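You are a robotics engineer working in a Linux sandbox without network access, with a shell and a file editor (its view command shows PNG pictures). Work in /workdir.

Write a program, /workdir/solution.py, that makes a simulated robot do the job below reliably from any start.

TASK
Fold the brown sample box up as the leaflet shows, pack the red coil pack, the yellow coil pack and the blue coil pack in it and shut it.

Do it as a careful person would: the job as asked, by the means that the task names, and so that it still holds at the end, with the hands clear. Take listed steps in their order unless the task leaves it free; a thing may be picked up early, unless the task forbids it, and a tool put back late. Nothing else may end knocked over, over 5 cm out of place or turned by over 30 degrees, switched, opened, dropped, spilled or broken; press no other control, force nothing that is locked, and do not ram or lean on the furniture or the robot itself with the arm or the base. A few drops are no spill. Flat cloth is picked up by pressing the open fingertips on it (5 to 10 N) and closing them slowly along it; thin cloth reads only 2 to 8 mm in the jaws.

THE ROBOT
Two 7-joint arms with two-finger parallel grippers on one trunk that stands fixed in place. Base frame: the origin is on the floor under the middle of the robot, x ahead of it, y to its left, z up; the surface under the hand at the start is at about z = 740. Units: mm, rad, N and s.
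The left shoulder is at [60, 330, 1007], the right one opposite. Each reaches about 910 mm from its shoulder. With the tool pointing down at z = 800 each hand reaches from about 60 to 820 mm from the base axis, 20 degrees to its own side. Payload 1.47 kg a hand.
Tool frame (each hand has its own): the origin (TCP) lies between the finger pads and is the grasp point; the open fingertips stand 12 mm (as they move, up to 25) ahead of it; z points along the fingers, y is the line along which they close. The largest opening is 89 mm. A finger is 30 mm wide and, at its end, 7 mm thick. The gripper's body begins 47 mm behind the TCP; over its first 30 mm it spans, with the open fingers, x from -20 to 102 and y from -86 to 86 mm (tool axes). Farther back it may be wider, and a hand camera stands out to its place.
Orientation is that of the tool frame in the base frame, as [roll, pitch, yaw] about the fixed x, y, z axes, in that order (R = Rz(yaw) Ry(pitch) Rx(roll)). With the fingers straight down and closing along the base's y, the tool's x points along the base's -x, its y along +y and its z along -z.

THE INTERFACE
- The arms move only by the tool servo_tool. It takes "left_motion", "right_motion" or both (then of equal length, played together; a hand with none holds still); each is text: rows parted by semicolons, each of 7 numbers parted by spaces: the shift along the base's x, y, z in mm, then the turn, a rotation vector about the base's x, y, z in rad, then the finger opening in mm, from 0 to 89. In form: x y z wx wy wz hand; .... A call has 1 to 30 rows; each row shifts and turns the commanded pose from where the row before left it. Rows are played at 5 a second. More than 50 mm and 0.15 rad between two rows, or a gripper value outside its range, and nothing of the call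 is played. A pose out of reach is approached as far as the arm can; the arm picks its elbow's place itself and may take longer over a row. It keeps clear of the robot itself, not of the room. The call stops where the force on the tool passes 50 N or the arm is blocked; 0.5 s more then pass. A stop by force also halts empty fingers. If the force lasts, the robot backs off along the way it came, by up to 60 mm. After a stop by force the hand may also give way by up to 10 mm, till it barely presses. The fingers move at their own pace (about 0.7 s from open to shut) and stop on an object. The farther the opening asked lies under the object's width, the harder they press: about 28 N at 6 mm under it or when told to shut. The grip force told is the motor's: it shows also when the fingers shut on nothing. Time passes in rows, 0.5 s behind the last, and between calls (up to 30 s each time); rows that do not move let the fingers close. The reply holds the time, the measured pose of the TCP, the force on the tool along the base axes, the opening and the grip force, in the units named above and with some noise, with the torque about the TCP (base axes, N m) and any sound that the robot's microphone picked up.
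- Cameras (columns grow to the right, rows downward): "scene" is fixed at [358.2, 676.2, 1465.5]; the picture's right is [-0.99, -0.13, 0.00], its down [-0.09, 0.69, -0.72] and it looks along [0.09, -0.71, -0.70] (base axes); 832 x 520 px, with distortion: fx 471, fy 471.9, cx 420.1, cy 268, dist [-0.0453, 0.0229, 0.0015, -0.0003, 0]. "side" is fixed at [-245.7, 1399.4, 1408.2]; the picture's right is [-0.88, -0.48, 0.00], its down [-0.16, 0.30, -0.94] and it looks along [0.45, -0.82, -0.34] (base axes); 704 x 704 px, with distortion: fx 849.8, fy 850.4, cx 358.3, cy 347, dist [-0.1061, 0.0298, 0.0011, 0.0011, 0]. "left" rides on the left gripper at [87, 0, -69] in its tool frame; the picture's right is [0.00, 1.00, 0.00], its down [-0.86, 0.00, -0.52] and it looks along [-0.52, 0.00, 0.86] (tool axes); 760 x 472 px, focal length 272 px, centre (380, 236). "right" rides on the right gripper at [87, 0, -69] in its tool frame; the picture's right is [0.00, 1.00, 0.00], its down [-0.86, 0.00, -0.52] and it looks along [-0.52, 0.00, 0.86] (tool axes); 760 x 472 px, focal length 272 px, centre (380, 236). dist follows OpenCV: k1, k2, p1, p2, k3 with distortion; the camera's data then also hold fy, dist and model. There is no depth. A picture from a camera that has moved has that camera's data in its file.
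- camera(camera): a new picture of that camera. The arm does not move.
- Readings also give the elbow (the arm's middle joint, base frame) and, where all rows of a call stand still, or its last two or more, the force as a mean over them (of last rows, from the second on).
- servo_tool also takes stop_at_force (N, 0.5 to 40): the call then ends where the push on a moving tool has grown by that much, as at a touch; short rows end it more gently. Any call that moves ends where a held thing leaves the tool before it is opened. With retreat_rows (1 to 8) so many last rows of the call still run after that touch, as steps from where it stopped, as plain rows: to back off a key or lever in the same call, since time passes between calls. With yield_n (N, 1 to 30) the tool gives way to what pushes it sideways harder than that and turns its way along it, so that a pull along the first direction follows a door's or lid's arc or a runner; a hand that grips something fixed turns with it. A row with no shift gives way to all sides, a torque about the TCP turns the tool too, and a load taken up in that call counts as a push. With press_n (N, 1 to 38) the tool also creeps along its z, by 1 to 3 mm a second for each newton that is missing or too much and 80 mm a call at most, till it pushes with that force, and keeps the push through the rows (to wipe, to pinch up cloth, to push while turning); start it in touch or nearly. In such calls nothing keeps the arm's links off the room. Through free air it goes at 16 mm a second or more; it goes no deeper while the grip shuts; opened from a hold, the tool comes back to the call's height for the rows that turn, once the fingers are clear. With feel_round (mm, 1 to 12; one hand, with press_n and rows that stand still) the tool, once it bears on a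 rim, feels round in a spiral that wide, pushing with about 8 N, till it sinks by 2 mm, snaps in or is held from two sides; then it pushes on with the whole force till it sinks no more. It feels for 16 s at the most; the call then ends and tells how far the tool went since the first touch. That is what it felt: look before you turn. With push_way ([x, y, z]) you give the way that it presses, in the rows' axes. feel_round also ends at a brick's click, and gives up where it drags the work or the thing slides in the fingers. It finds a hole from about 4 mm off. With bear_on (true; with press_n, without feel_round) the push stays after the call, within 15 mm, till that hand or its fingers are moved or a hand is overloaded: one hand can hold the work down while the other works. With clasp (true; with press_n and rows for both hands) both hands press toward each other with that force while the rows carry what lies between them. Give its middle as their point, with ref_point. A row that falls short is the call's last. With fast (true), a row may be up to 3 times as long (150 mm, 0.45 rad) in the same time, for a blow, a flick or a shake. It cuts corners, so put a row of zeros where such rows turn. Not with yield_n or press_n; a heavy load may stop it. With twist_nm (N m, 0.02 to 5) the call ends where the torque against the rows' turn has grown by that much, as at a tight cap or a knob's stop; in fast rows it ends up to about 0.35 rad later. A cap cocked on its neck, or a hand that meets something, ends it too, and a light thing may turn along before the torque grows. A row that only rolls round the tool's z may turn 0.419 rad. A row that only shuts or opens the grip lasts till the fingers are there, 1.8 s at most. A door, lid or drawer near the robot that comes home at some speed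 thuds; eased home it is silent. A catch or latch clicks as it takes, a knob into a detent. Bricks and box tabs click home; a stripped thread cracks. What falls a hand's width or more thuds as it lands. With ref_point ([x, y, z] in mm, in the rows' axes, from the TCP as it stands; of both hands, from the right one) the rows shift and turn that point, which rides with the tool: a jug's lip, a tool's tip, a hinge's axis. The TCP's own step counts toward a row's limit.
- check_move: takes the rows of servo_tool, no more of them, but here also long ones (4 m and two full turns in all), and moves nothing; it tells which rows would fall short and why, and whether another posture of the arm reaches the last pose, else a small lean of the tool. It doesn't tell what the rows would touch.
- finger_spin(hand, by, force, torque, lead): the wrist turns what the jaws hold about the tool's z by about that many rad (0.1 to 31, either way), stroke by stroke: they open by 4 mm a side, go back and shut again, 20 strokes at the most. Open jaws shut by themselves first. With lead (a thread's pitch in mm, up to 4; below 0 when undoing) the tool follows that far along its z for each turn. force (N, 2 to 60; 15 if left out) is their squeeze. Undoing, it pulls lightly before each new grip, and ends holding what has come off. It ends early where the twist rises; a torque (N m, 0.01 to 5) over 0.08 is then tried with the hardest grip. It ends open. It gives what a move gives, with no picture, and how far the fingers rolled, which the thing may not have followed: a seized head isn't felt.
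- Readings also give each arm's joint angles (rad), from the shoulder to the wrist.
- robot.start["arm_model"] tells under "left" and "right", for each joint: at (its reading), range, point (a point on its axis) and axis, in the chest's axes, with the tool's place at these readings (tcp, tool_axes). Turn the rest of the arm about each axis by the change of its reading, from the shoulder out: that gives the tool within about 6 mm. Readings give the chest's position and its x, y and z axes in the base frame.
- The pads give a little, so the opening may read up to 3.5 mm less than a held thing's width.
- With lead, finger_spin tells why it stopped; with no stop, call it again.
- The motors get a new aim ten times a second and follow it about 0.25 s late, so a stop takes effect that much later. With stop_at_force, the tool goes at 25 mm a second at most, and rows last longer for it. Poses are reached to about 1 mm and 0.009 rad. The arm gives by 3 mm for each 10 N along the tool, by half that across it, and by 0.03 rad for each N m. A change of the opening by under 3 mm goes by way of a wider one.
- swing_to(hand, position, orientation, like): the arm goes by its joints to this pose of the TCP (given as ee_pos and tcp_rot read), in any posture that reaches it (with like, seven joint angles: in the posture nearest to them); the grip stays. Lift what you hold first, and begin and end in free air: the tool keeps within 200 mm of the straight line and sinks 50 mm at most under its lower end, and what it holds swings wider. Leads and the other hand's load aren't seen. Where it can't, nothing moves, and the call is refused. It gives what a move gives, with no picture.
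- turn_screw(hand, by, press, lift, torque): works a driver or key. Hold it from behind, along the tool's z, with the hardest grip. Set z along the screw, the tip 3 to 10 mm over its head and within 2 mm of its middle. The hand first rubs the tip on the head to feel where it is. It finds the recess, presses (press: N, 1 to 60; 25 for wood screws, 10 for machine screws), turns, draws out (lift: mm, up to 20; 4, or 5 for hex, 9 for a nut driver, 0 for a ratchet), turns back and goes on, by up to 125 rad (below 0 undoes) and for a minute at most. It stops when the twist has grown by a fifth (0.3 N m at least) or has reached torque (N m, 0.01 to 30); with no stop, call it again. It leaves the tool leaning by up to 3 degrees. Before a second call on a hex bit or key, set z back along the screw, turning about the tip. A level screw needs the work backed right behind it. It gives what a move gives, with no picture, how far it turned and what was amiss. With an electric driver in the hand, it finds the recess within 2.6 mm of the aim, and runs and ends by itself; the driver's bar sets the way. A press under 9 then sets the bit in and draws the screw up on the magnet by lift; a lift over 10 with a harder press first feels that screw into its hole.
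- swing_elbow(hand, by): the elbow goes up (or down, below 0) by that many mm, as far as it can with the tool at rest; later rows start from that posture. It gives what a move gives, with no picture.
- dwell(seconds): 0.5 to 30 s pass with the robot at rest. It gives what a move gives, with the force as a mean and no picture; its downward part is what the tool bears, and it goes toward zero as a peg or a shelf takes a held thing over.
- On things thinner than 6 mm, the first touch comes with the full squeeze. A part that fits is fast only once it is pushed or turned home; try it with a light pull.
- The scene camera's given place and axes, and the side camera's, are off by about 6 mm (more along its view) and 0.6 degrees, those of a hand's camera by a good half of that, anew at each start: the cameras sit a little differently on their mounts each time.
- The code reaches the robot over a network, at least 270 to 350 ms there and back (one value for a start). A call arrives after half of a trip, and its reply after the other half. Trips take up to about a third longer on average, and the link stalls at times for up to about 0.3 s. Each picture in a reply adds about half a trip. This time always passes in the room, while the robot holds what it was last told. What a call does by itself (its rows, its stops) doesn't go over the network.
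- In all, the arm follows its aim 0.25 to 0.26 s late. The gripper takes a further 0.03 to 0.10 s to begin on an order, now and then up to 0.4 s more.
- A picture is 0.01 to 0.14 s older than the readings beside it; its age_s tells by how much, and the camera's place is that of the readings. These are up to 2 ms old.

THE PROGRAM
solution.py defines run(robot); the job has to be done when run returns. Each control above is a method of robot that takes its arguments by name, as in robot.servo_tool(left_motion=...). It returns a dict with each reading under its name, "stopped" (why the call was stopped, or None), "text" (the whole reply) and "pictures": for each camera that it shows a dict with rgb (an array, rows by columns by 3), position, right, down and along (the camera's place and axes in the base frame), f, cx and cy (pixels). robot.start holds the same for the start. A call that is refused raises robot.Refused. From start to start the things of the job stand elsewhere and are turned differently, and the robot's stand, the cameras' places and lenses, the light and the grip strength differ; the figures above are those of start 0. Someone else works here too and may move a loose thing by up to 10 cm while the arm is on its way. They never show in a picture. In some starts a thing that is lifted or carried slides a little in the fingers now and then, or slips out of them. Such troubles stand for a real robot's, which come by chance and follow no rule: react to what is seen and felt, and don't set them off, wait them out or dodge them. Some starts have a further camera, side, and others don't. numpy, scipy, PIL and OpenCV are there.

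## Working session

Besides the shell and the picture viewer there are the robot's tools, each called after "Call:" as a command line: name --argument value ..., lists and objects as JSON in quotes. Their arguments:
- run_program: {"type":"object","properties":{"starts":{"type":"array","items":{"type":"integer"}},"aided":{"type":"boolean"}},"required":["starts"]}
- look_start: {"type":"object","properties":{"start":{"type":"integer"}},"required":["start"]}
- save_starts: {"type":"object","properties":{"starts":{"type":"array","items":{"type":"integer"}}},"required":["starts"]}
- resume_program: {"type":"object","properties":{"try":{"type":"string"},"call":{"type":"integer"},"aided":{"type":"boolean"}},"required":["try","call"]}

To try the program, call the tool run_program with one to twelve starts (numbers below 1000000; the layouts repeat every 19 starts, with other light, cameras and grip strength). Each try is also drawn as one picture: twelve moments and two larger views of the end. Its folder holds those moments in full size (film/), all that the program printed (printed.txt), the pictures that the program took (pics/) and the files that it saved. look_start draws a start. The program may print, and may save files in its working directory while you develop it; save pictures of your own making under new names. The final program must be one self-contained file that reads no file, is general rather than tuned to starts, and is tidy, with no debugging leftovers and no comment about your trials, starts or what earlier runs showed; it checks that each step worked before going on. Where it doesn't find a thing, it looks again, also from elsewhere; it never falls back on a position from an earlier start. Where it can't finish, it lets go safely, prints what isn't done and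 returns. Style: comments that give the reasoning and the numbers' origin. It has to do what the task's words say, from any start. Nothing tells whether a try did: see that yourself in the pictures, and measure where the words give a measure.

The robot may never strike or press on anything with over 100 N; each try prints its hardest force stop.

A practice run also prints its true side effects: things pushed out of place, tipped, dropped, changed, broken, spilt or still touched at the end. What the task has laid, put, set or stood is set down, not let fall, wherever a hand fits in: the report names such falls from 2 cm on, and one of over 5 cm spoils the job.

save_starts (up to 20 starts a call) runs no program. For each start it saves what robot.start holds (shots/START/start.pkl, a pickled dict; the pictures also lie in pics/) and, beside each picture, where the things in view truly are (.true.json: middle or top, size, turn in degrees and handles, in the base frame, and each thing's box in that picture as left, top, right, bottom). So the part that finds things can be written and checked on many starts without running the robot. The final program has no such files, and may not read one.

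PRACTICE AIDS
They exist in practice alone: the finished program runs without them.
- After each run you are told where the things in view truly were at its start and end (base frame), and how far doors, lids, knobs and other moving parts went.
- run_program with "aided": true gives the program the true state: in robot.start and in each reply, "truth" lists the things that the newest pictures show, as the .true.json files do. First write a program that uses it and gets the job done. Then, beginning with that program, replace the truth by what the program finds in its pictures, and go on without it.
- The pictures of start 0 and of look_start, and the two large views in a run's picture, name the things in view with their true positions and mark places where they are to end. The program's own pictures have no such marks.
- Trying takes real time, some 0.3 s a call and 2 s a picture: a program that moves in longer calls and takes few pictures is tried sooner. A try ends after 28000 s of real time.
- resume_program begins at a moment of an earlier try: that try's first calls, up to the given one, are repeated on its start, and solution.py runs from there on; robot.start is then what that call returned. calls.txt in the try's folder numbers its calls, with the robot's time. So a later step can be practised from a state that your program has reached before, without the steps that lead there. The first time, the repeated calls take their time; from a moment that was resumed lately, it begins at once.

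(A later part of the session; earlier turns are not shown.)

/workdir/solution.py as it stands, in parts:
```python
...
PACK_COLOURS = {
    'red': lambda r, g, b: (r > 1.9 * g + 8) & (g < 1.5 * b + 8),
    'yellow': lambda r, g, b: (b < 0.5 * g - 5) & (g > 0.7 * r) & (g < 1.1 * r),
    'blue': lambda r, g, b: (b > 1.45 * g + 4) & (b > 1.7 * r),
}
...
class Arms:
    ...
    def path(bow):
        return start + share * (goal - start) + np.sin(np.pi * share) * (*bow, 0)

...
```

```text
truly, at the end (base frame, mm): brown sample box middle [417.0, 128.0, 741.0], turned -1.0 degrees; red coil pack middle [419.0, 83.0, 754.0], turned -1.0 degrees; brown sample box inside top [417.0, 129.0, 743.0], turned -1.0 degrees; yellow coil pack middle [421.0, 133.0, 754.0], turned 0.0 degrees; blue coil pack middle [416.0, 187.0, 754.0], turned -1.0 degrees; brown sample box wall top middle [416.0, 39.0, 790.0], turned to 87.4 degrees (shut 90.0, open 0.0); brown sample box front wall middle [416.0, 36.0, 766.0], turned to 89.4 degrees (shut 90.0, open 0.0); brown sample box inner wall middle [416.0, 43.0, 766.0], turned to 91.8 degrees (shut 90.0, open 0.0); brown sample box lid flap middle [416.0, 47.0, 763.0], turned to 86.0 degrees (shut 90.0, open 0.0); brown sample box left front ear middle [359.0, 40.0, 766.0], turned to 89.6 degrees (shut 90.0, open 0.0); brown sample box right front ear middle [474.0, 38.0, 766.0], turned to 89.6 degrees (shut 90.0, open 0.0); brown sample box lid middle [417.0, 134.0, 786.0], turned to 93.9 degrees (shut 90.0, open 0.0); brown sample box left lid wing middle [335.0, 133.0, 767.0], turned to 88.6 degrees (shut 90.0, open 0.0); brown sample box left side middle [331.0, 129.0, 766.0], turned to 89.7 degrees (shut 90.0, open 0.0); brown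 sample box right lid wing middle [500.0, 130.0, 767.0], turned to 87.8 degrees (shut 90.0, open 0.0); brown sample box right side middle [504.0, 127.0, 766.0], turned to 89.6 degrees (shut 90.0, open 0.0)
truly, parts that move: brown sample box right side turns from 90 (shut) to 0 (open) degrees: 0 at the start, 0 to 144.9 on the way, 89.6 at the end; brown sample box back wall turns from 90 (shut) to 0 (open) degrees: -0 at the start, -0 to 90.5 on the way, 88.3 at the end; brown sample box right back ear turns from 90 (shut) to 0 (open) degrees: 0 at the start, -24.4 to 134.3 on the way, 89.5 at the end; brown sample box left front ear turns from 90 (shut) to 0 (open) degrees: -0 at the start, -71.6 to 139.1 on the way, 89.6 at the end; brown sample box inner wall turns from 90 (shut) to 0 (open) degrees: 0 at the start, 0 to 109.5 on the way, 91.8 at the end; brown sample box wall top turns from 90 (shut) to 0 (open) degrees: -0 at the start, -0 to 98.2 on the way, 87.4 at the end; brown sample box left side turns from 90 (shut) to 0 (open) degrees: 0 at the start, 0 to 158.6 on the way, 89.7 at the end; brown sample box left back ear turns from 90 (shut) to 0 (open) degrees: 0 at the start, -71.6 to 136.5 on the way, 89.5 at the end
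The box is folded, packed and shut.

start 404: the program ran to its end; ended at 986 s after 466 calls; force stops 0; side effects: none; picture: runs/044_start404/film.png
truly, at the start (base frame, mm): brown sample box middle [469.0, 231.0, 741.0], turned 31.0 degrees; red coil pack middle [482.0, -188.0, 757.0], turned 37.0 degrees; brown sample box inside top [468.0, 233.0, 743.0], turned 31.0 degrees; yellow coil pack middle [445.0, -133.0, 757.0], turned 32.0 degrees; blue coil pack middle [407.0, -79.0, 757.0], turned 36.0 degrees; sample board middle [445.0, -133.0, 743.0], turned 35.0 degrees; brown sample box left side middle [375.0, 174.0, 741.0], turned to 0.0 degrees (shut 90.0, open 0.0); brown sample box left back ear middle [315.0, 273.0, 741.0], turned to 0.0 degrees (shut 90.0, open 0.0); brown sample box back wall middle [410.0, 330.0, 741.0], turned to -0.0 degrees (shut 90.0, open 0.0); brown sample box left front ear middle [435.0, 74.0, 741.0], turned to -0.0 degrees (shut 90.0, open 0.0); brown sample box front wall middle [529.0, 132.0, 741.0], turned to -0.0 degrees (shut 90.0, open 0.0); brown sample box wall top middle [543.0, 108.0, 741.0], turned to -0.0 degrees (shut 90.0, open 0.0); brown sample box right side middle [564.0, 288.0, 741.0], turned to -0.0 degrees (shut 90.0, open 0.0); brown sample box inner wall middle [557.0, 85.0, 741.0], turned to 0.0 degrees (shut 90.0, open 0.0); brown sample box right back ear middle [505.0, 387.0, 741.0], turned to 0.0 degrees (shut 90.0, open 0.0); brown sample box right front ear middle [625.0, 188.0, 741.0], turned to -0.0 degrees (shut 90.0, open 0.0)
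truly, at the end (base frame, mm): brown sample box middle [454.0, 148.0, 741.0], turned -2.0 degrees; red coil pack middle [451.0, 99.0, 754.0], turned 178.0 degrees; brown sample box inside top [454.0, 149.0, 743.0], turned -2.0 degrees; yellow coil pack middle [456.0, 150.0, 754.0], turned -3.0 degrees; blue coil pack middle [458.0, 203.0, 754.0], turned -2.0 degrees; brown sample box wall top middle [450.0, 59.0, 790.0], turned to 87.4 degrees (shut 90.0, open 0.0); brown sample box front wall middle [450.0, 56.0, 766.0], turned to 89.4 degrees (shut 90.0, open 0.0); brown sample box inner wall middle [450.0, 63.0, 766.0], turned to 91.8 degrees (shut 90.0, open 0.0); brown sample box lid flap middle [450.0, 68.0, 763.0], turned to 85.0 degrees (shut 90.0, open 0.0); brown sample box right front ear middle [508.0, 57.0, 766.0], turned to 89.6 degrees (shut 90.0, open 0.0); brown sample box left front ear middle [393.0, 61.0, 766.0], turned to 89.6 degrees (shut 90.0, open 0.0); brown sample box lid middle [454.0, 155.0, 786.0], turned to 94.7 degrees (shut 90.0, open 0.0); sample board middle [441.0, -138.0, 743.0], turned 37.0 degrees; brown sample box right side middle [540.0, 144.0, 766.0], turned to 89.6 degrees (shut 90.0, open 0.0); brown sample box right lid wing middle [536.0, 149.0, 767.0], turned to 87.8 degrees (shut 90.0, open 0.0); brown sample box left side middle [367.0, 151.0, 766.0], turned to 89.6 degrees (shut 90.0, open 0.0)
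truly, parts that move: brown sample box left side turns from 90 (shut) to 0 (open) degrees: 0 at the start, 0 to 153.5 on the way, 89.6 at the end; brown sample box left back ear turns from 90 (shut) to 0 (open) degrees: 0 at the start, -54.6 to 138.4 on the way, 89.4 at the end; brown sample box back wall turns from 90 (shut) to 0 (open) degrees: -0 at the start, -0 to 90.5 on the way, 87.5 at the end; brown sample box left front ear turns from 90 (shut) to 0 (open) degrees: -0 at the start, -54.7 to 136.9 on the way, 89.6 at the end; brown sample box front wall turns from 90 (shut) to 0 (open) degrees: -0 at the start, -0.1 to 90.8 on the way, 89.4 at the end; brown sample box wall top turns from 90 (shut) to 0 (open) degrees: -0 at the start, -0 to 98.4 on the way, 87.4 at the end; brown sample box right side turns from 90 (shut) to 0 (open) degrees: -0 at the start, -0 to 145.9 on the way, 89.6 at the end; brown sample box inner wall turns from 90 (shut) to 0 (open) degrees: 0 at the start, 0 to 110.1 on the way, 91.8 at the end
The box is folded, packed and shut.

start 405: the program ran to its end; ended at 929 s after 470 calls; force stops 0; side effects: none; picture: runs/044_start405/film.png
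truly, at the start (base frame, mm): brown sample box middle [419.0, 109.0, 741.0], turned -14.0 degrees; red coil pack middle [522.0, -280.0, 757.0], turned 45.0 degrees; brown sample box inside top [419.0, 111.0, 743.0], turned -14.0 degrees; yellow coil pack middle [477.0, -232.0, 757.0], turned 40.0 degrees; blue coil pack middle [432.0, -184.0, 757.0], turned 44.0 degrees; brown sample box right side middle [526.0, 83.0, 741.0], turned to 0.0 degrees (shut 90.0, open 0.0); brown sample box front wall middle [391.0, -3.0, 741.0], turned to -0.0 degrees (shut 90.0, open 0.0); brown sample box right front ear middle [497.0, -31.0, 741.0], turned to -0.0 degrees (shut 90.0, open 0.0); brown sample box wall top middle [384.0, -29.0, 741.0], turned to -0.0 degrees (shut 90.0, open 0.0); brown sample box inner wall middle [377.0, -56.0, 741.0], turned to 0.0 degrees (shut 90.0, open 0.0); brown sample box back wall middle [447.0, 222.0, 741.0], turned to -0.0 degrees (shut 90.0, open 0.0); sample board middle [477.0, -232.0, 743.0], turned 43.0 degrees; brown sample box right back ear middle [554.0, 194.0, 741.0], turned to 0.0 degrees (shut 90.0, open 0.0); brown sample box left side middle [311.0, 136.0, 741.0], turned to 0.0 degrees (shut 90.0, open 0.0); brown sample box left front ear middle [283.0, 22.0, 741.0], turned to -0.0 degrees (shut 90.0, open 0.0); brown sample box left back ear middle [340.0, 248.0, 741.0], turned to 0.0 degrees (shut 90.0, open 0.0)
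truly, at the end (base frame, mm): brown sample box middle [412.0, 127.0, 741.0], turned -1.0 degrees; red coil pack middle [409.0, 81.0, 754.0], turned 179.0 degrees; brown sample box inside top [412.0, 128.0, 743.0], turned -1.0 degrees; yellow coil pack middle [477.0, -232.0, 757.0], turned 40.0 degrees; blue coil pack middle [432.0, -184.0, 757.0], turned 44.0 degrees; brown sample box lid flap middle [417.0, 399.0, 883.0], turned to 65.9 degrees (shut 90.0, open 0.0); brown sample box lid middle [416.0, 330.0, 816.0], turned to -1.1 degrees (shut 90.0, open 0.0); brown sample box left lid wing middle [333.0, 324.0, 834.0], turned to 88.0 degrees (shut 90.0, open 0.0); brown sample box right lid wing middle [500.0, 321.0, 834.0], turned to 83.9 degrees (shut 90.0, open 0.0); sample board middle [477.0, -232.0, 743.0], turned 43.0 degrees; brown sample box wall top middle [410.0, 38.0, 790.0], turned to 87.6 degrees (shut 90.0, open 0.0); brown sample box front wall middle [410.0, 35.0, 766.0], turned to 89.4 degrees (shut 90.0, open 0.0); brown sample box inner wall middle [410.0, 42.0, 766.0], turned to 91.5 degrees (shut 90.0, open 0.0); brown sample box right front ear middle [468.0, 37.0, 766.0], turned to 89.6 degrees (shut 90.0, open 0.0); brown sample box left front ear middle [352.0, 39.0, 766.0], turned to 89.6 degrees (shut 90.0, open 0.0); brown sample box back wall middle [414.0, 238.0, 755.0], turned to 34.5 degrees (shut 90.0, open 0.0)
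truly, parts that move: brown sample box right side turns from 90 (shut) to 0 (open) degrees: 0 at the start, 0 to 145 on the way, 89.1 at the end; brown sample box front wall turns from 90 (shut) to 0 (open) degrees: -0 at the start, -0.1 to 90.7 on the way, 89.4 at the end; brown sample box right front ear turns from 90 (shut) to 0 (open) degrees: -0 at the start, -24.5 to 141.8 on the way, 89.6 at the end; brown sample box wall top turns from 90 (shut) to 0 (open) degrees: -0 at the start, -0 to 97.9 on the way, 87.6 at the end; brown sample box inner wall turns from 90 (shut) to 0 (open) degrees: 0 at the start, 0 to 108.9 on the way, 91.5 at the end; brown sample box back wall turns from 90 (shut) to 0 (open) degrees: -0 at the start, -0 to 90.5 on the way, 34.5 at the end; brown sample box right back ear turns from 90 (shut) to 0 (open) degrees: 0 at the start, -24.4 to 136.7 on the way, 84.1 at the end; brown sample box left side turns from 90 (shut) to 0 (open) degrees: 0 at the start, 0 to 158.3 on the way, 89.5 at the end
Could not pack the yellow coil pack: the yellow pack does not lie still.
Could not pack the yellow coil pack: the yellow pack is not to be seen whole.
Could not pack the yellow coil pack: the yellow pack is not to be seen whole.
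Could not pack the yellow coil pack: the yellow pack does not lie still.
Not done: pack the yellow coil pack; pack the blue coil pack; swing the lid over; shut the box.

start 406: the program ran to its end; ended at 982 s after 461 calls; force stops 0; side effects: none; picture: runs/044_start406/film.png
truly, at the start (base frame, mm): brown sample box middle [439.0, 64.0, 741.0], turned -12.0 degrees; red coil pack middle [600.0, -359.0, 757.0], turned -2.0 degrees; brown sample box inside top [439.0, 66.0, 743.0], turned -12.0 degrees; yellow coil pack middle [606.0, -293.0, 757.0], turned -7.0 degrees; blue coil pack middle [611.0, -228.0, 757.0], turned -3.0 degrees; brown sample box front wall middle [415.0, -50.0, 741.0], turned to -0.0 degrees (shut 90.0, open 0.0); brown sample box left side middle [330.0, 86.0, 741.0], turned to 0.0 degrees (shut 90.0, open 0.0); brown sample box left front ear middle [307.0, -29.0, 741.0], turned to -0.0 degrees (shut 90.0, open 0.0); brown sample box wall top middle [410.0, -76.0, 741.0], turned to -0.0 degrees (shut 90.0, open 0.0); brown sample box inner wall middle [404.0, -103.0, 741.0], turned to 0.0 degrees (shut 90.0, open 0.0); brown sample box right side middle [547.0, 41.0, 741.0], turned to 0.0 degrees (shut 90.0, open 0.0); brown sample box back wall middle [462.0, 177.0, 741.0], turned to -0.0 degrees (shut 90.0, open 0.0); brown sample box right front ear middle [523.0, -74.0, 741.0], turned to -0.0 degrees (shut 90.0, open 0.0); brown sample box left back ear middle [354.0, 199.0, 741.0], turned to 0.0 degrees (shut 90.0, open 0.0); box leaflet middle [694.0, 94.0, 873.0], turned -96.0 degrees; brown sample box right back ear middle [570.0, 154.0, 741.0], turned to 0.0 degrees (shut 90.0, open 0.0)
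truly, at the end (base frame, mm): brown sample box middle [381.0, 135.0, 741.0], turned 0.0 degrees; red coil pack middle [381.0, 89.0, 754.0], turned 0.0 degrees; brown sample box inside top [381.0, 137.0, 743.0], turned 0.0 degrees; yellow coil pack middle [380.0, 142.0, 754.0], turned 0.0 degrees; blue coil pack middle [381.0, 195.0, 754.0], turned 1.0 degrees; brown sample box wall top middle [381.0, 47.0, 790.0], turned to 86.8 degrees (shut 90.0, open 0.0); brown sample box front wall middle [381.0, 43.0, 766.0], turned to 89.4 degrees (shut 90.0, open 0.0); brown sample box inner wall middle [381.0, 50.0, 766.0], turned to 92.3 degrees (shut 90.0, open 0.0); brown sample box lid flap middle [381.0, 55.0, 763.0], turned to 85.0 degrees (shut 90.0, open 0.0); brown sample box right front ear middle [438.0, 47.0, 766.0], turned to 89.6 degrees (shut 90.0, open 0.0); brown sample box left front ear middle [324.0, 47.0, 766.0], turned to 89.6 degrees (shut 90.0, open 0.0); brown sample box lid middle [381.0, 142.0, 786.0], turned to 94.7 degrees (shut 90.0, open 0.0); brown sample box right side middle [468.0, 135.0, 766.0], turned to 89.6 degrees (shut 90.0, open 0.0); brown sample box right lid wing middle [464.0, 140.0, 767.0], turned to 87.8 degrees (shut 90.0, open 0.0); brown sample box left side middle [295.0, 135.0, 766.0], turned to 89.7 degrees (shut 90.0, open 0.0); brown sample box left lid wing middle [299.0, 140.0, 767.0], turned to 88.5 degrees (shut 90.0, open 0.0)
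truly, parts that move: brown sample box front wall turns from 90 (shut) to 0 (open) degrees: -0 at the start, -0.1 to 90.6 on the way, 89.4 at the end; brown sample box left side turns from 90 (shut) to 0 (open) degrees: 0 at the start, 0 to 156.7 on the way, 89.7 at the end; brown sample box left front ear turns from 90 (shut) to 0 (open) degrees: -0 at the start, -65.2 to 138.6 on the way, 89.6 at the end; brown sample box wall top turns from 90 (shut) to 0 (open) degrees: -0 at the start, -0 to 97.4 on the way, 86.8 at the end; brown sample box inner wall turns from 90 (shut) to 0 (open) degrees: 0 at the start, 0 to 109.5 on the way, 92.3 at the end; brown sample box right side turns from 90 (shut) to 0 (open) degrees: 0 at the start, 0 to 146.6 on the way, 89.6 at the end; brown sample box back wall turns from 90 (shut) to 0 (open) degrees: -0 at the start, -0 to 90.5 on the way, 87.5 at the end; brown sample box right front ear turns from 90 (shut) to 0 (open) degrees: -0 at the start, -27.9 to 138.8 on the way, 89.6 at the end
The box is folded, packed and shut.

start 407: the program ran to its end; ended at 1028 s after 472 calls; force stops 0; side effects: none; picture: runs/044_start407/film.png
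truly, at the start (base frame, mm): brown sample box middle [465.0, 137.0, 741.0], turned -14.0 degrees; red coil pack middle [527.0, -228.0, 757.0], turned -111.0 degrees; brown sample box inside top [465.0, 138.0, 743.0], turned -14.0 degrees; yellow coil pack middle [588.0, -254.0, 757.0], turned -116.0 degrees; blue coil pack middle [649.0, -279.0, 757.0], turned -112.0 degrees; brown sample box left side middle [357.0, 163.0, 741.0], turned to 0.0 degrees (shut 90.0, open 0.0); brown sample box front wall middle [438.0, 24.0, 741.0], turned to -0.0 degrees (shut 90.0, open 0.0); brown sample box back wall middle [492.0, 249.0, 741.0], turned to -0.0 degrees (shut 90.0, open 0.0); brown sample box right side middle [573.0, 111.0, 741.0], turned to 0.0 degrees (shut 90.0, open 0.0); brown sample box wall top middle [431.0, -3.0, 741.0], turned to -0.0 degrees (shut 90.0, open 0.0); brown sample box left back ear middle [385.0, 275.0, 741.0], turned to 0.0 degrees (shut 90.0, open 0.0); brown sample box left front ear middle [330.0, 48.0, 741.0], turned to -0.0 degrees (shut 90.0, open 0.0); sample board middle [588.0, -254.0, 743.0], turned -113.0 degrees; brown sample box inner wall middle [425.0, -29.0, 741.0], turned to 0.0 degrees (shut 90.0, open 0.0); brown sample box right back ear middle [599.0, 223.0, 741.0], turned to 0.0 degrees (shut 90.0, open 0.0); brown sample box right front ear middle [545.0, -4.0, 741.0], turned to -0.0 degrees (shut 90.0, open 0.0)
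truly, at the end (base frame, mm): brown sample box middle [414.0, 126.0, 741.0], turned 0.0 degrees; red coil pack middle [415.0, 80.0, 754.0], turned 1.0 degrees; brown sample box inside top [414.0, 128.0, 743.0], turned 0.0 degrees; yellow coil pack middle [417.0, 133.0, 754.0], turned 0.0 degrees; blue coil pack middle [415.0, 185.0, 754.0], turned 0.0 degrees; brown sample box wall top middle [414.0, 37.0, 790.0], turned to 84.6 degrees (shut 90.0, open 0.0); brown sample box front wall middle [414.0, 34.0, 766.0], turned to 89.4 degrees (shut 90.0, open 0.0); brown sample box inner wall middle [414.0, 41.0, 766.0], turned to 94.5 degrees (shut 90.0, open 0.0); brown sample box lid flap middle [414.0, 46.0, 763.0], turned to 85.8 degrees (shut 90.0, open 0.0); brown sample box left front ear middle [357.0, 38.0, 766.0], turned to 89.6 degrees (shut 90.0, open 0.0); brown sample box right front ear middle [471.0, 38.0, 766.0], turned to 89.6 degrees (shut 90.0, open 0.0); brown sample box lid middle [414.0, 133.0, 786.0], turned to 94.0 degrees (shut 90.0, open 0.0); brown sample box left side middle [327.0, 126.0, 766.0], turned to 90.0 degrees (shut 90.0, open 0.0); brown sample box left lid wing middle [331.0, 130.0, 767.0], turned to 88.2 degrees (shut 90.0, open 0.0); brown sample box right lid wing middle [497.0, 130.0, 767.0], turned to 87.8 degrees (shut 90.0, open 0.0); brown sample box right side middle [501.0, 126.0, 766.0], turned to 89.5 degrees (shut 90.0, open 0.0)
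truly, parts that move: brown sample box left side turns from 90 (shut) to 0 (open) degrees: 0 at the start, 0 to 157.6 on the way, 90 at the end; brown sample box front wall turns from 90 (shut) to 0 (open) degrees: -0 at the start, -0.1 to 90.6 on the way, 89.4 at the end; brown sample box back wall turns from 90 (shut) to 0 (open) degrees: -0 at the start, -0 to 90.5 on the way, 88.1 at the end; brown sample box right side turns from 90 (shut) to 0 (open) degrees: 0 at the start, 0 to 146.6 on the way, 89.5 at the end; brown sample box wall top turns from 90 (shut) to 0 (open) degrees: -0 at the start, -0 to 97.4 on the way, 84.6 at the end; brown sample box left back ear turns from 90 (shut) to 0 (open) degrees: 0 at the start, -68.2 to 140.3 on the way, 89.5 at the end; brown sample box left front ear turns from 90 (shut) to 0 (open) degrees: -0 at the start, -68.3 to 136.7 on the way, 89.6 at the end; brown sample box inner wall turns from 90 (shut) to 0 (open) degrees: 0 at the start, 0 to 109.5 on the way, 94.5 at the end
The box is folded, packed and shut.

start 408: the program ran to its end; ended at 989 s after 487 calls; force stops 0; side effects: none; picture: runs/044_start408/film.png
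truly, at the start (base frame, mm): brown sample box middle [468.0, 164.0, 741.0], turned 15.0 degrees; red coil pack middle [562.0, -100.0, 757.0], turned -143.0 degrees; brown sample box inside top [467.0, 166.0, 743.0], turned 15.0 degrees; yellow coil pack middle [600.0, -154.0, 757.0], turned -148.0 degrees; blue coil pack middle [638.0, -208.0, 757.0], turned -144.0 degrees; brown sample box back wall middle [439.0, 276.0, 741.0], turned to -0.0 degrees (shut 90.0, open 0.0); brown sample box right back ear middle [546.0, 303.0, 741.0], turned to 0.0 degrees (shut 90.0, open 0.0); brown sample box left back ear middle [332.0, 248.0, 741.0], turned to 0.0 degrees (shut 90.0, open 0.0); brown sample box right side middle [575.0, 192.0, 741.0], turned to 0.0 degrees (shut 90.0, open 0.0); brown sample box left side middle [360.0, 136.0, 741.0], turned to 0.0 degrees (shut 90.0, open 0.0); brown sample box left front ear middle [390.0, 23.0, 741.0], turned to -0.0 degrees (shut 90.0, open 0.0); brown sample box lid middle [411.0, 383.0, 741.0], turned to 0.0 degrees (shut 90.0, open 0.0); brown sample box front wall middle [497.0, 52.0, 741.0], turned to -0.0 degrees (shut 90.0, open 0.0); brown sample box inner wall middle [510.0, -1.0, 741.0], turned to 0.0 degrees (shut 90.0, open 0.0); brown sample box right lid wing middle [507.0, 412.0, 741.0], turned to 0.0 degrees (shut 90.0, open 0.0); brown sample box left lid wing middle [313.0, 361.0, 741.0], turned to 0.0 degrees (shut 90.0, open 0.0)
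truly, at the end (base frame, mm): brown sample box middle [453.0, 159.0, 741.0], turned -2.0 degrees; red coil pack middle [454.0, 111.0, 754.0], turned 178.0 degrees; brown sample box inside top [453.0, 160.0, 743.0], turned -2.0 degrees; yellow coil pack middle [455.0, 164.0, 754.0], turned 179.0 degrees; blue coil pack middle [456.0, 218.0, 754.0], turned -2.0 degrees; brown sample box wall top middle [451.0, 70.0, 790.0], turned to 87.3 degrees (shut 90.0, open 0.0); brown sample box front wall middle [451.0, 67.0, 766.0], turned to 89.4 degrees (shut 90.0, open 0.0); brown sample box inner wall middle [451.0, 74.0, 766.0], turned to 91.8 degrees (shut 90.0, open 0.0); brown sample box lid flap middle [451.0, 79.0, 763.0], turned to 85.0 degrees (shut 90.0, open 0.0); brown sample box right front ear middle [508.0, 69.0, 766.0], turned to 89.6 degrees (shut 90.0, open 0.0); brown sample box left front ear middle [393.0, 72.0, 766.0], turned to 89.6 degrees (shut 90.0, open 0.0); brown sample box lid middle [453.0, 166.0, 786.0], turned to 94.7 degrees (shut 90.0, open 0.0); brown sample box right side middle [540.0, 156.0, 766.0], turned to 89.6 degrees (shut 90.0, open 0.0); brown sample box right lid wing middle [536.0, 161.0, 767.0], turned to 87.8 degrees (shut 90.0, open 0.0); brown sample box left side middle [367.0, 161.0, 766.0], turned to 89.7 degrees (shut 90.0, open 0.0); brown sample box left lid wing middle [371.0, 166.0, 767.0], turned to 87.8 degrees (shut 90.0, open 0.0)
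truly, parts that move: brown sample box back wall turns from 90 (shut) to 0 (open) degrees: -0 at the start, -0.2 to 90.5 on the way, 87.5 at the end; brown sample box right back ear turns from 90 (shut) to 0 (open) degrees: 0 at the start, -25.5 to 137.2 on the way, 89.4 at the end; brown sample box left back ear turns from 90 (shut) to 0 (open) degrees: 0 at the start, -64 to 136.6 on the way, 89.4 at the end; brown sample box right side turns from 90 (shut) to 0 (open) degrees: 0 at the start, 0 to 145.3 on the way, 89.6 at the end; brown sample box left side turns from 90 (shut) to 0 (open) degrees: 0 at the start, 0 to 156.3 on the way, 89.7 at the end; brown sample box left front ear turns from 90 (shut) to 0 (open) degrees: -0 at the start, -64 to 139.2 on the way, 89.6 at the end; brown sample box lid turns from 90 (shut) to 0 (open) degrees: 0 at the start, -1.3 to 94.7 on the way, 94.7 at the end; brown sample box front wall turns from 90 (shut) to 0 (open) degrees: -0 at the start, -0.1 to 90.7 on the way, 89.4 at the end
The box is folded, packed and shut.

start 409: the program ran to its end; ended at 1064 s after 496 calls; force stops 0; side effects: none; picture: runs/044_start409/film.png
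truly, at the start (base frame, mm): brown sample box middle [550.0, 43.0, 741.0], turned 29.0 degrees; red coil pack middle [444.0, -302.0, 757.0], turned -13.0 degrees; brown sample box inside top [549.0, 44.0, 743.0], turned 29.0 degrees; yellow coil pack middle [461.0, -238.0, 757.0], turned -18.0 degrees; blue coil pack middle [478.0, -175.0, 757.0], turned -14.0 degrees; brown sample box left side middle [454.0, -11.0, 741.0], turned to 0.0 degrees (shut 90.0, open 0.0); brown sample box left back ear middle [397.0, 89.0, 741.0], turned to 0.0 degrees (shut 90.0, open 0.0); brown sample box back wall middle [493.0, 144.0, 741.0], turned to -0.0 degrees (shut 90.0, open 0.0); sample board middle [461.0, -238.0, 743.0], turned -15.0 degrees; brown sample box left front ear middle [511.0, -114.0, 741.0], turned to -0.0 degrees (shut 90.0, open 0.0); brown sample box left lid wing middle [350.0, 193.0, 741.0], turned to 0.0 degrees (shut 90.0, open 0.0); brown sample box front wall middle [607.0, -58.0, 741.0], turned to -0.0 degrees (shut 90.0, open 0.0); brown sample box lid middle [439.0, 240.0, 741.0], turned to 0.0 degrees (shut 90.0, open 0.0); brown sample box right side middle [647.0, 97.0, 741.0], turned to 0.0 degrees (shut 90.0, open 0.0); brown sample box right back ear middle [590.0, 197.0, 741.0], turned to 0.0 degrees (shut 90.0, open 0.0); brown sample box wall top middle [620.0, -82.0, 741.0], turned to -0.0 degrees (shut 90.0, open 0.0)
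truly, at the end (base frame, mm): brown sample box middle [469.0, 136.0, 741.0], turned -2.0 degrees; red coil pack middle [467.0, 93.0, 754.0], turned -2.0 degrees; brown sample box inside top [469.0, 138.0, 743.0], turned -2.0 degrees; yellow coil pack middle [471.0, 144.0, 754.0], turned -2.0 degrees; blue coil pack middle [472.0, 197.0, 754.0], turned -2.0 degrees; brown sample box wall top middle [465.0, 47.0, 790.0], turned to 85.5 degrees (shut 90.0, open 0.0); brown sample box front wall middle [465.0, 44.0, 766.0], turned to 89.4 degrees (shut 90.0, open 0.0); brown sample box inner wall middle [466.0, 51.0, 766.0], turned to 93.6 degrees (shut 90.0, open 0.0); brown sample box lid flap middle [466.0, 55.0, 763.0], turned to 87.2 degrees (shut 90.0, open 0.0); brown sample box right front ear middle [523.0, 45.0, 766.0], turned to 89.6 degrees (shut 90.0, open 0.0); brown sample box left front ear middle [408.0, 50.0, 766.0], turned to 89.6 degrees (shut 90.0, open 0.0); brown sample box lid middle [469.0, 141.0, 786.0], turned to 92.9 degrees (shut 90.0, open 0.0); brown sample box right lid wing middle [551.0, 136.0, 767.0], turned to 87.8 degrees (shut 90.0, open 0.0); brown sample box left lid wing middle [386.0, 142.0, 767.0], turned to 88.5 degrees (shut 90.0, open 0.0); brown sample box right side middle [555.0, 133.0, 766.0], turned to 89.5 degrees (shut 90.0, open 0.0); brown sample box left side middle [382.0, 139.0, 766.0], turned to 89.5 degrees (shut 90.0, open 0.0)
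truly, parts that move: brown sample box left side turns from 90 (shut) to 0 (open) degrees: 0 at the start, 0 to 155.4 on the way, 89.5 at the end; brown sample box left back ear turns from 90 (shut) to 0 (open) degrees: 0 at the start, -60.9 to 137.3 on the way, 89.5 at the end; brown sample box back wall turns from 90 (shut) to 0 (open) degrees: -0 at the start, -0 to 90.5 on the way, 89.3 at the end; brown sample box left front ear turns from 90 (shut) to 0 (open) degrees: -0 at the start, -61 to 140.3 on the way, 89.6 at the end; brown sample box left lid wing turns from 90 (shut) to 0 (open) degrees: 0 at the start, 0 to 150 on the way, 88.5 at the end; brown sample box front wall turns from 90 (shut) to 0 (open) degrees: -0 at the start, -0.1 to 90.8 on the way, 89.4 at the end; brown sample box lid turns from 90 (shut) to 0 (open) degrees: 0 at the start, -1.3 to 92.9 on the way, 92.9 at the end; brown sample box right side turns from 90 (shut) to 0 (open) degrees: 0 at the start, 0 to 144.9 on the way, 89.5 at the end
The box is folded, packed and shut.

start 410: the program ran to its end; ended at 1055 s after 512 calls; force stops 0; side effects: none; picture: runs/044_start410/film.png
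truly, at the start (base frame, mm): brown sample box middle [488.0, 240.0, 741.0], turned 33.0 degrees; red coil pack middle [402.0, -134.0, 757.0], turned -123.0 degrees; brown sample box inside top [487.0, 242.0, 743.0], turned 33.0 degrees; yellow coil pack middle [456.0, -172.0, 757.0], turned -128.0 degrees; blue coil pack middle [510.0, -210.0, 757.0], turned -124.0 degrees; brown sample box right side middle [581.0, 300.0, 741.0], turned to 0.0 degrees (shut 90.0, open 0.0); brown sample box right front ear middle [644.0, 201.0, 741.0], turned to -0.0 degrees (shut 90.0, open 0.0); brown sample box front wall middle [550.0, 143.0, 741.0], turned to -0.0 degrees (shut 90.0, open 0.0); box leaflet middle [789.0, 223.0, 873.0], turned -88.0 degrees; brown sample box wall top middle [565.0, 120.0, 741.0], turned to -0.0 degrees (shut 90.0, open 0.0); brown sample box inner wall middle [580.0, 97.0, 741.0], turned to 0.0 degrees (shut 90.0, open 0.0); brown sample box right back ear middle [519.0, 397.0, 741.0], turned to 0.0 degrees (shut 90.0, open 0.0); brown sample box back wall middle [425.0, 338.0, 741.0], turned to -0.0 degrees (shut 90.0, open 0.0); brown sample box left side middle [395.0, 181.0, 741.0], turned to 0.0 degrees (shut 90.0, open 0.0); brown sample box left front ear middle [458.0, 82.0, 741.0], turned to -0.0 degrees (shut 90.0, open 0.0); brown sample box left back ear middle [333.0, 278.0, 741.0], turned to 0.0 degrees (shut 90.0, open 0.0)
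truly, at the end (base frame, mm): brown sample box middle [416.0, 159.0, 741.0], turned -2.0 degrees; red coil pack middle [419.0, 114.0, 754.0], turned -2.0 degrees; brown sample box inside top [416.0, 161.0, 743.0], turned -2.0 degrees; yellow coil pack middle [418.0, 165.0, 754.0], turned -1.0 degrees; blue coil pack middle [419.0, 218.0, 754.0], turned -1.0 degrees; brown sample box wall top middle [414.0, 71.0, 790.0], turned to 87.0 degrees (shut 90.0, open 0.0); brown sample box front wall middle [413.0, 67.0, 766.0], turned to 89.4 degrees (shut 90.0, open 0.0); brown sample box inner wall middle [414.0, 75.0, 766.0], turned to 92.1 degrees (shut 90.0, open 0.0); brown sample box lid flap middle [414.0, 79.0, 763.0], turned to 85.4 degrees (shut 90.0, open 0.0); brown sample box right front ear middle [471.0, 69.0, 766.0], turned to 89.6 degrees (shut 90.0, open 0.0); brown sample box left front ear middle [356.0, 73.0, 766.0], turned to 89.6 degrees (shut 90.0, open 0.0); brown sample box lid middle [416.0, 166.0, 786.0], turned to 94.4 degrees (shut 90.0, open 0.0); brown sample box right lid wing middle [498.0, 161.0, 767.0], turned to 90.8 degrees (shut 90.0, open 0.0); brown sample box right side middle [503.0, 157.0, 766.0], turned to 89.6 degrees (shut 90.0, open 0.0); brown sample box left side middle [330.0, 162.0, 766.0], turned to 89.6 degrees (shut 90.0, open 0.0); brown sample box left lid wing middle [334.0, 166.0, 767.0], turned to 87.8 degrees (shut 90.0, open 0.0)
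truly, parts that move: brown sample box right side turns from 90 (shut) to 0 (open) degrees: 0 at the start, 0 to 145 on the way, 89.6 at the end; brown sample box right front ear turns from 90 (shut) to 0 (open) degrees: -0 at the start, -24.6 to 138 on the way, 89.6 at the end; brown sample box front wall turns from 90 (shut) to 0 (open) degrees: -0 at the start, -0.1 to 90.7 on the way, 89.4 at the end; brown sample box wall top turns from 90 (shut) to 0 (open) degrees: -0 at the start, -0 to 98 on the way, 87 at the end; brown sample box inner wall turns from 90 (shut) to 0 (open) degrees: 0 at the start, 0 to 109.8 on the way, 92.1 at the end; brown sample box right back ear turns from 90 (shut) to 0 (open) degrees: 0 at the start, -24.5 to 137.9 on the way, 89.4 at the end; brown sample box back wall turns from 90 (shut) to 0 (open) degrees: -0 at the start, -0 to 90.6 on the way, 87.8 at the end; brown sample box left side turns from 90 (shut) to 0 (open) degrees: 0 at the start, 0 to 154.4 on the way, 89.6 at the end
The box is folded, packed and shut.

start 411: the program ran to its end; ended at 1022 s after 489 calls; force stops 0; side effects: none; picture: runs/044_start411/film.png
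truly, at the start (base frame, mm): brown sample box middle [354.0, 6.0, 741.0], turned 9.0 degrees; red coil pack middle [447.0, -305.0, 757.0], turned 90.0 degrees; brown sample box inside top [354.0, 8.0, 743.0], turned 9.0 degrees; yellow coil pack middle [381.0, -302.0, 757.0], turned 85.0 degrees; blue coil pack middle [315.0, -299.0, 757.0], turned 89.0 degrees; brown sample box right side middle [463.0, 24.0, 741.0], turned to 0.0 degrees (shut 90.0, open 0.0); brown sample box right front ear middle [481.0, -92.0, 741.0], turned to -0.0 degrees (shut 90.0, open 0.0); sample board middle [381.0, -302.0, 743.0], turned 88.0 degrees; brown sample box front wall middle [372.0, -108.0, 741.0], turned to -0.0 degrees (shut 90.0, open 0.0); brown sample box wall top middle [376.0, -135.0, 741.0], turned to -0.0 degrees (shut 90.0, open 0.0); brown sample box inner wall middle [380.0, -162.0, 741.0], turned to 0.0 degrees (shut 90.0, open 0.0); brown sample box right back ear middle [445.0, 137.0, 741.0], turned to 0.0 degrees (shut 90.0, open 0.0); brown sample box back wall middle [336.0, 121.0, 741.0], turned to -0.0 degrees (shut 90.0, open 0.0); box leaflet middle [663.0, 198.0, 873.0], turned -98.0 degrees; brown sample box left side middle [245.0, -11.0, 741.0], turned to 0.0 degrees (shut 90.0, open 0.0); brown sample box left front ear middle [263.0, -127.0, 741.0], turned to -0.0 degrees (shut 90.0, open 0.0)
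truly, at the end (base frame, mm): brown sample box middle [364.0, 187.0, 741.0], turned -4.0 degrees; red coil pack middle [361.0, 141.0, 754.0], turned 176.0 degrees; brown sample box inside top [364.0, 189.0, 743.0], turned -4.0 degrees; yellow coil pack middle [363.0, 189.0, 754.0], turned 175.0 degrees; blue coil pack middle [369.0, 243.0, 754.0], turned 176.0 degrees; brown sample box wall top middle [357.0, 99.0, 790.0], turned to 86.0 degrees (shut 90.0, open 0.0); brown sample box front wall middle [357.0, 96.0, 766.0], turned to 89.4 degrees (shut 90.0, open 0.0); brown sample box inner wall middle [358.0, 103.0, 766.0], turned to 93.2 degrees (shut 90.0, open 0.0); brown sample box lid flap middle [358.0, 107.0, 763.0], turned to 85.0 degrees (shut 90.0, open 0.0); brown sample box left front ear middle [300.0, 103.0, 765.0], turned to 89.6 degrees (shut 90.0, open 0.0); brown sample box right front ear middle [415.0, 95.0, 766.0], turned to 89.6 degrees (shut 90.0, open 0.0); brown sample box lid middle [364.0, 194.0, 786.0], turned to 94.7 degrees (shut 90.0, open 0.0); brown sample box left side middle [278.0, 193.0, 766.0], turned to 90.4 degrees (shut 90.0, open 0.0); brown sample box left lid wing middle [282.0, 198.0, 767.0], turned to 88.3 degrees (shut 90.0, open 0.0); brown sample box right side middle [450.0, 181.0, 766.0], turned to 89.6 degrees (shut 90.0, open 0.0); brown sample box right lid wing middle [446.0, 186.0, 767.0], turned to 88.5 degrees (shut 90.0, open 0.0)
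truly, parts that move: brown sample box right side turns from 90 (shut) to 0 (open) degrees: 0 at the start, 0 to 146.7 on the way, 89.6 at the end; brown sample box right front ear turns from 90 (shut) to 0 (open) degrees: -0 at the start, -27.9 to 137.1 on the way, 89.6 at the end; brown sample box front wall turns from 90 (shut) to 0 (open) degrees: -0 at the start, -0.1 to 90.9 on the way, 89.4 at the end; brown sample box wall top turns from 90 (shut) to 0 (open) degrees: -0 at the start, -0 to 97.2 on the way, 86 at the end; brown sample box inner wall turns from 90 (shut) to 0 (open) degrees: 0 at the start, 0 to 109.2 on the way, 93.2 at the end; brown sample box right back ear turns from 90 (shut) to 0 (open) degrees: 0 at the start, -27.9 to 135.9 on the way, 89.4 at the end; brown sample box back wall turns from 90 (shut) to 0 (open) degrees: -0 at the start, -0 to 90.5 on the way, 87.5 at the end; brown sample box left side turns from 90 (shut) to 0 (open) degrees: 0 at the start, 0 to 150.2 on the way, 90.4 at the end
The box is folded, packed and shut.
```

```bash
cd /workdir; cp solution.py dev/solution_044.py; cp -r src dev/src_044; ls runs/044_start402 runs/044_start402/pics | tail -60; ls runs/044_start405/pics | tail -50; tail -5 runs/044_start402/calls.txt | cut -c1-200
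```

```text
452_right.json
452_right.png
455_right.json
455_right.png
456_scene.json
456_scene.png
458_right.json
458_right.png
460_right.json
460_right.png
462_right.json
462_right.png
464_right.json
464_right.png
466_right.json
466_right.png
475_right.json
475_right.png
476_scene.json
476_scene.png
478_right.json
478_right.png
480_right.json
480_right.png
482_right.json
482_right.png
484_right.json
484_right.png
486_right.json
486_right.png
488_right.json
488_right.png
490_right.json
490_right.png
501_right.json
501_right.png
502_scene.json
502_scene.png
504_right.json
504_right.png
506_right.json
506_right.png
508_right.json
508_right.png
510_right.json
510_right.png
512_right.json
512_right.png
521_right.json
521_right.png
522_scene.json
522_scene.png
524_right.json
524_right.png
526_right.json
526_right.png
528_right.json
528_right.png
530_right.json
530_right.png
444_right.json
444_right.png
446_right.json
446_right.png
448_right.json
448_right.png
457_right.json
457_right.png
458_scene.json
458_scene.png
460_right.json
460_right.png
462_right.json
462_right.png
464_right.json
464_right.png
466_right.json
466_right.png
468_right.json
468_right.png
470_right.json
470_right.png
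480_right.json
480_right.png
481_scene.json
481_scene.png
483_right.json
483_right.png
485_right.json
485_right.png
487_right.json
487_right.png
489_right.json
489_right.png
491_right.json
491_right.png
500_right.json
500_right.png
501_scene.json
501_scene.png
503_right.json
503_right.png
505_right.json
505_right.png
507_right.json
507_right.png
509_right.json
509_right.png
511_right.json
511_right.png
484 992.4 s servo_tool
485 994.1 s servo_tool
486 995.1 s servo_tool
487 996.7 s swing_to
488 1001.8 s servo_tool
```

```bash
cd /workdir; cat > dev/ymask.py <<'E'
import sys,cv2,numpy as np,glob
sys.path.insert(0,'.')
import solution as S
def panel(f):
    im=cv2.imread(f); rgb=cv2.GaussianBlur(im[...,::-1].astype(np.float32),(0,0),0.6)
    m=S.PACK_COLOURS['yellow'](*np.moveaxis(rgb,-1,0))
    o=im.copy(); o[m]=(255,0,255)
    return np.hstack([cv2.resize(im,(608,378)),cv2.resize(o,(608,378))])
cv2.imwrite('dev/ym.png',np.vstack([panel(f) for f in sys.argv[1:]]))
E
python3 dev/ymask.py runs/044_start402/pics/455_right.png runs/044_start402/pics/458_right.png runs/044_start405/pics/457_right.png runs/044_start405/pics/460_right.png
```

```text
(no output)
```

View /workdir/dev/ym.png

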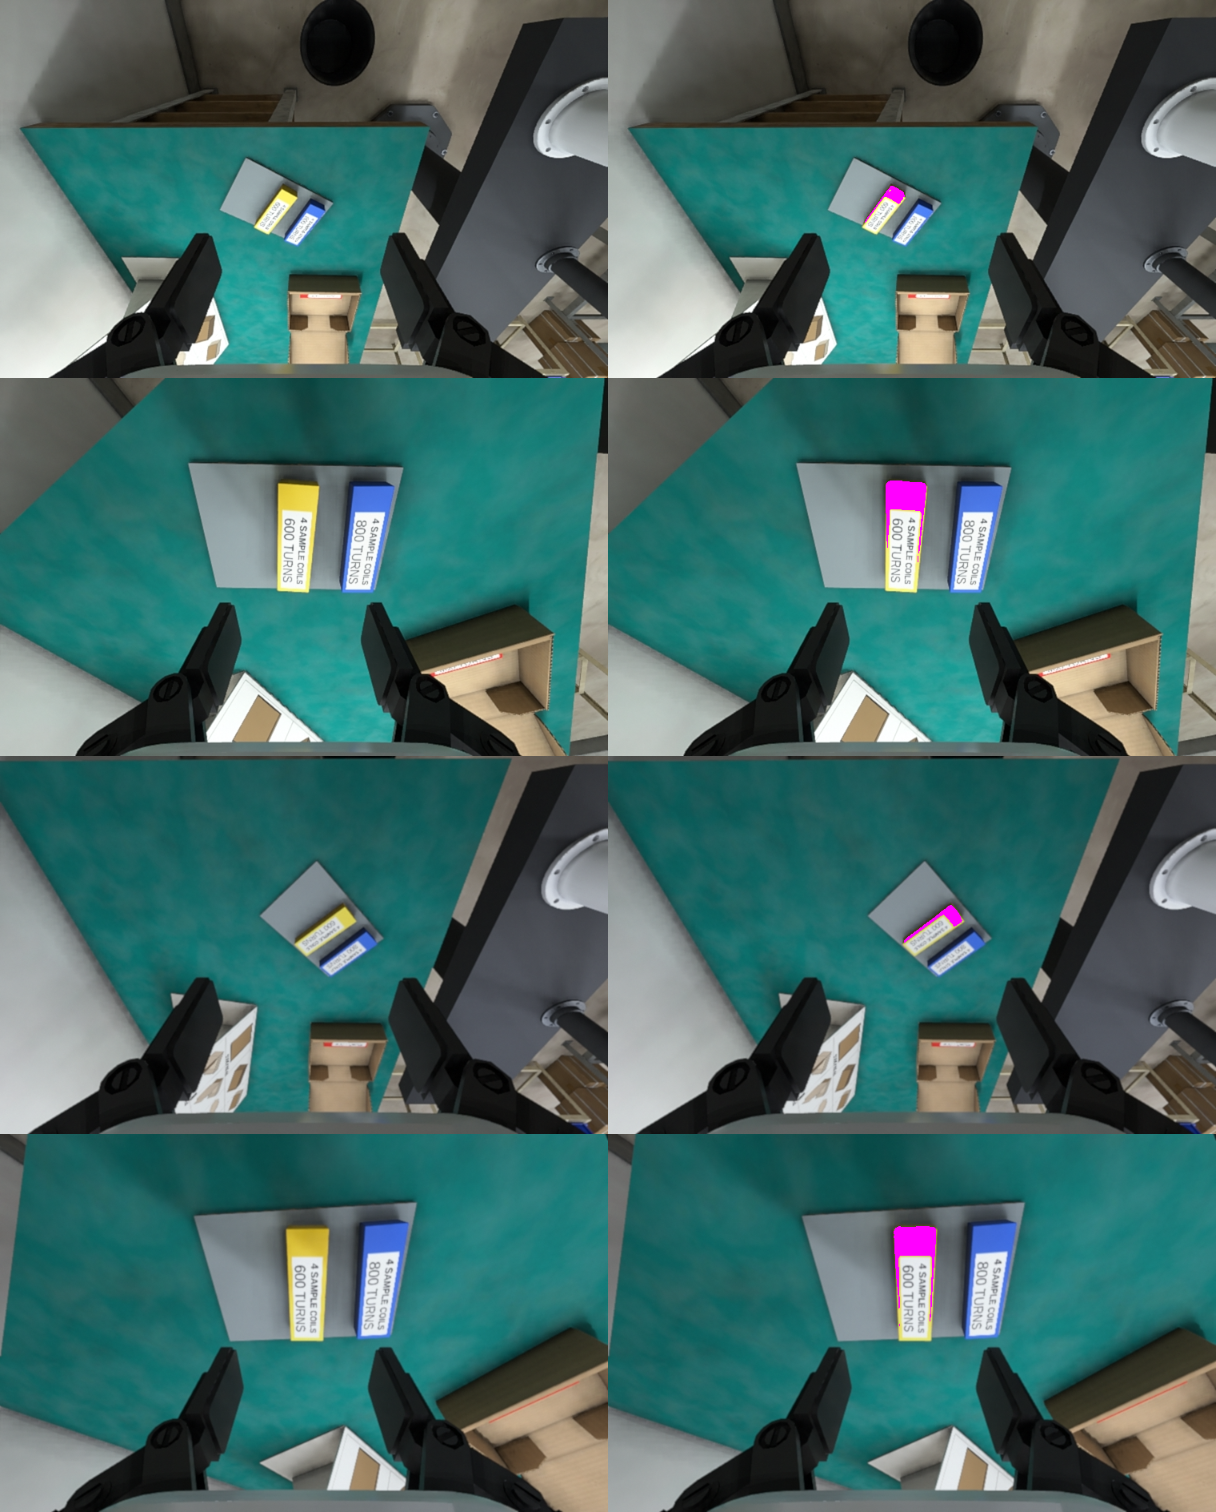

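```bash
cd /workdir; python3 - <<'E'
import cv2,numpy as np
for f,rows,c0,c1,col,r0,r1 in (('runs/044_start402/pics/458_right.png',(160,200,255),338,396,368,250,274),('runs/044_start405/pics/460_right.png',(140,200,248),352,416,384,244,266)):
    im=cv2.imread(f); rgb=cv2.GaussianBlur(im[...,::-1].astype(np.float32),(0,0),0.6).round().astype(int)
    print(f)
    for r in rows:
        print(' row',r,' '.join('%d,%d,%d'%tuple(p) for p in rgb[r,c0:c0+16]),' ... ',' '.join('%d,%d,%d'%tuple(p) for p in rgb[r,c1-18:c1]))
    print(' col',' '.join('%d,%d,%d'%tuple(p) for p in rgb[r0:r1,col]))
E
ls -d runs/*/pics | wc -l; ls runs | cut -c1-3 | uniq -c | tail -14; ls dev; du -sh runs
```

```text
runs/044_start402/pics/458_right.png
 row 160 108,118,120 105,115,116 101,110,111 97,106,106 90,98,99 82,89,89 77,82,80 76,78,65 95,89,50 155,141,62 216,195,80 234,211,75 234,210,68 234,209,68 234,210,68 234,210,68  ...  239,217,79 239,217,79 238,216,79 238,218,81 239,219,81 240,219,82 241,220,83 241,220,84 240,219,84 240,219,85 241,220,85 242,221,86 242,222,87 242,223,87 242,223,87 242,223,88 241,224,93 226,210,99
 row 200 130,143,146 128,141,143 125,138,141 123,135,138 117,129,132 110,121,123 107,115,113 110,112,96 142,135,88 205,191,102 241,224,106 247,231,105 243,230,117 244,235,154 252,248,204 253,253,235  ...  174,179,179 175,180,180 179,183,183 199,203,202 233,237,235 247,250,248 249,252,247 251,252,237 249,247,206 241,233,156 239,226,116 243,227,100 243,228,101 229,216,109 181,173,102 133,131,99 114,119,111 112,120,122
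 row 255 158,172,174 157,172,174 156,171,173 157,171,173 156,171,172 155,169,169 155,168,163 160,168,146 184,188,131 228,229,135 247,246,132 248,246,138 248,247,167 252,253,209 252,254,237 250,253,248  ...  223,225,225 248,251,246 252,255,238 252,254,212 247,248,172 246,246,139 248,247,128 246,245,133 224,227,142 175,182,136 149,160,145 146,159,158 147,161,163 149,163,165 149,164,166 150,165,167 151,167,168 152,167,169
 col 250,253,251 250,253,251 250,253,251 250,253,251 250,253,251 250,253,251 251,253,251 251,253,251 250,253,251 250,252,250 251,253,248 252,254,237 252,253,209 247,248,168 247,248,141 243,248,136 207,225,135 127,166,113 70,132,108 56,132,123 52,135,129 50,135,130 50,136,131 50,138,133
runs/044_start405/pics/460_right.png
 row 140 70,75,75 65,70,68 60,64,61 57,60,55 60,59,45 80,72,37 131,115,46 183,160,59 208,182,61 214,187,58 215,188,56 215,189,56 217,192,57 218,193,58 218,193,58 218,193,58  ...  206,179,52 206,180,52 206,180,52 206,179,52 207,179,53 208,180,54 208,181,54 209,182,54 210,183,56 211,184,60 209,183,71 189,168,81 143,131,80 104,101,82 90,93,91 88,94,97 88,95,99 87,94,98
 row 200 111,121,126 107,117,122 103,112,117 98,107,112 94,103,107 91,99,102 91,95,95 98,97,83 130,121,79 180,165,87 217,199,94 228,211,96 228,213,108 229,218,139 234,229,182 234,235,215  ...  231,235,234 235,239,230 236,236,209 233,228,173 229,219,132 228,215,105 228,213,96 218,202,99 187,174,100 144,138,100 117,118,107 110,115,117 107,115,120 107,115,121 109,117,122 109,118,123 108,117,123 107,116,123
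 row 248 134,146,152 134,146,152 135,146,152 134,145,152 133,144,151 131,143,149 129,140,147 129,139,146 130,139,142 135,140,132 156,153,120 191,184,115 221,213,114 230,224,113 229,226,125 230,229,157  ...  234,237,202 232,232,165 230,228,133 230,229,118 227,227,121 207,209,128 170,176,131 143,151,135 135,144,145 134,145,151 135,146,153 136,147,154 137,149,155 137,149,155 137,149,154 137,149,155 137,149,156 137,149,155
 col 233,238,241 233,238,241 233,239,241 232,238,241 233,238,241 233,238,241 233,238,240 232,238,236 233,238,227 234,238,206 232,234,173 230,231,141 222,226,127 191,205,120 127,158,103 68,120,94 43,112,103 37,115,112 35,118,115 33,119,117 32,121,118 32,122,119
137
      4 031
      1 032
      3 033
      6 034
      4 035
      8 036
     10 037
      3 038
      2 039
      6 040
      8 041
     10 042
      6 043
     11 044
cal.py
collect.py
drag.py
e0.py
e1.py
e10.py
e11.py
e12.py
e13.py
e14.py
e15.py
e2.py
e3.py
e4.py
e5.py
e6.py
e7.py
e9.py
ed.py
front.py
fw.sh
harness.py
hf.py
jr.py
jumps.py
late.py
lib.py
ov.py
pk.py
roll.py
sl.py
solution_044.py
src_034
src_036
src_037
src_040
src_042
src_044
sum.py
t1.py
t2.py
t3.py
t4.py
tv.py
viz.py
ym.png
ymask.py
4.4G	runs
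```

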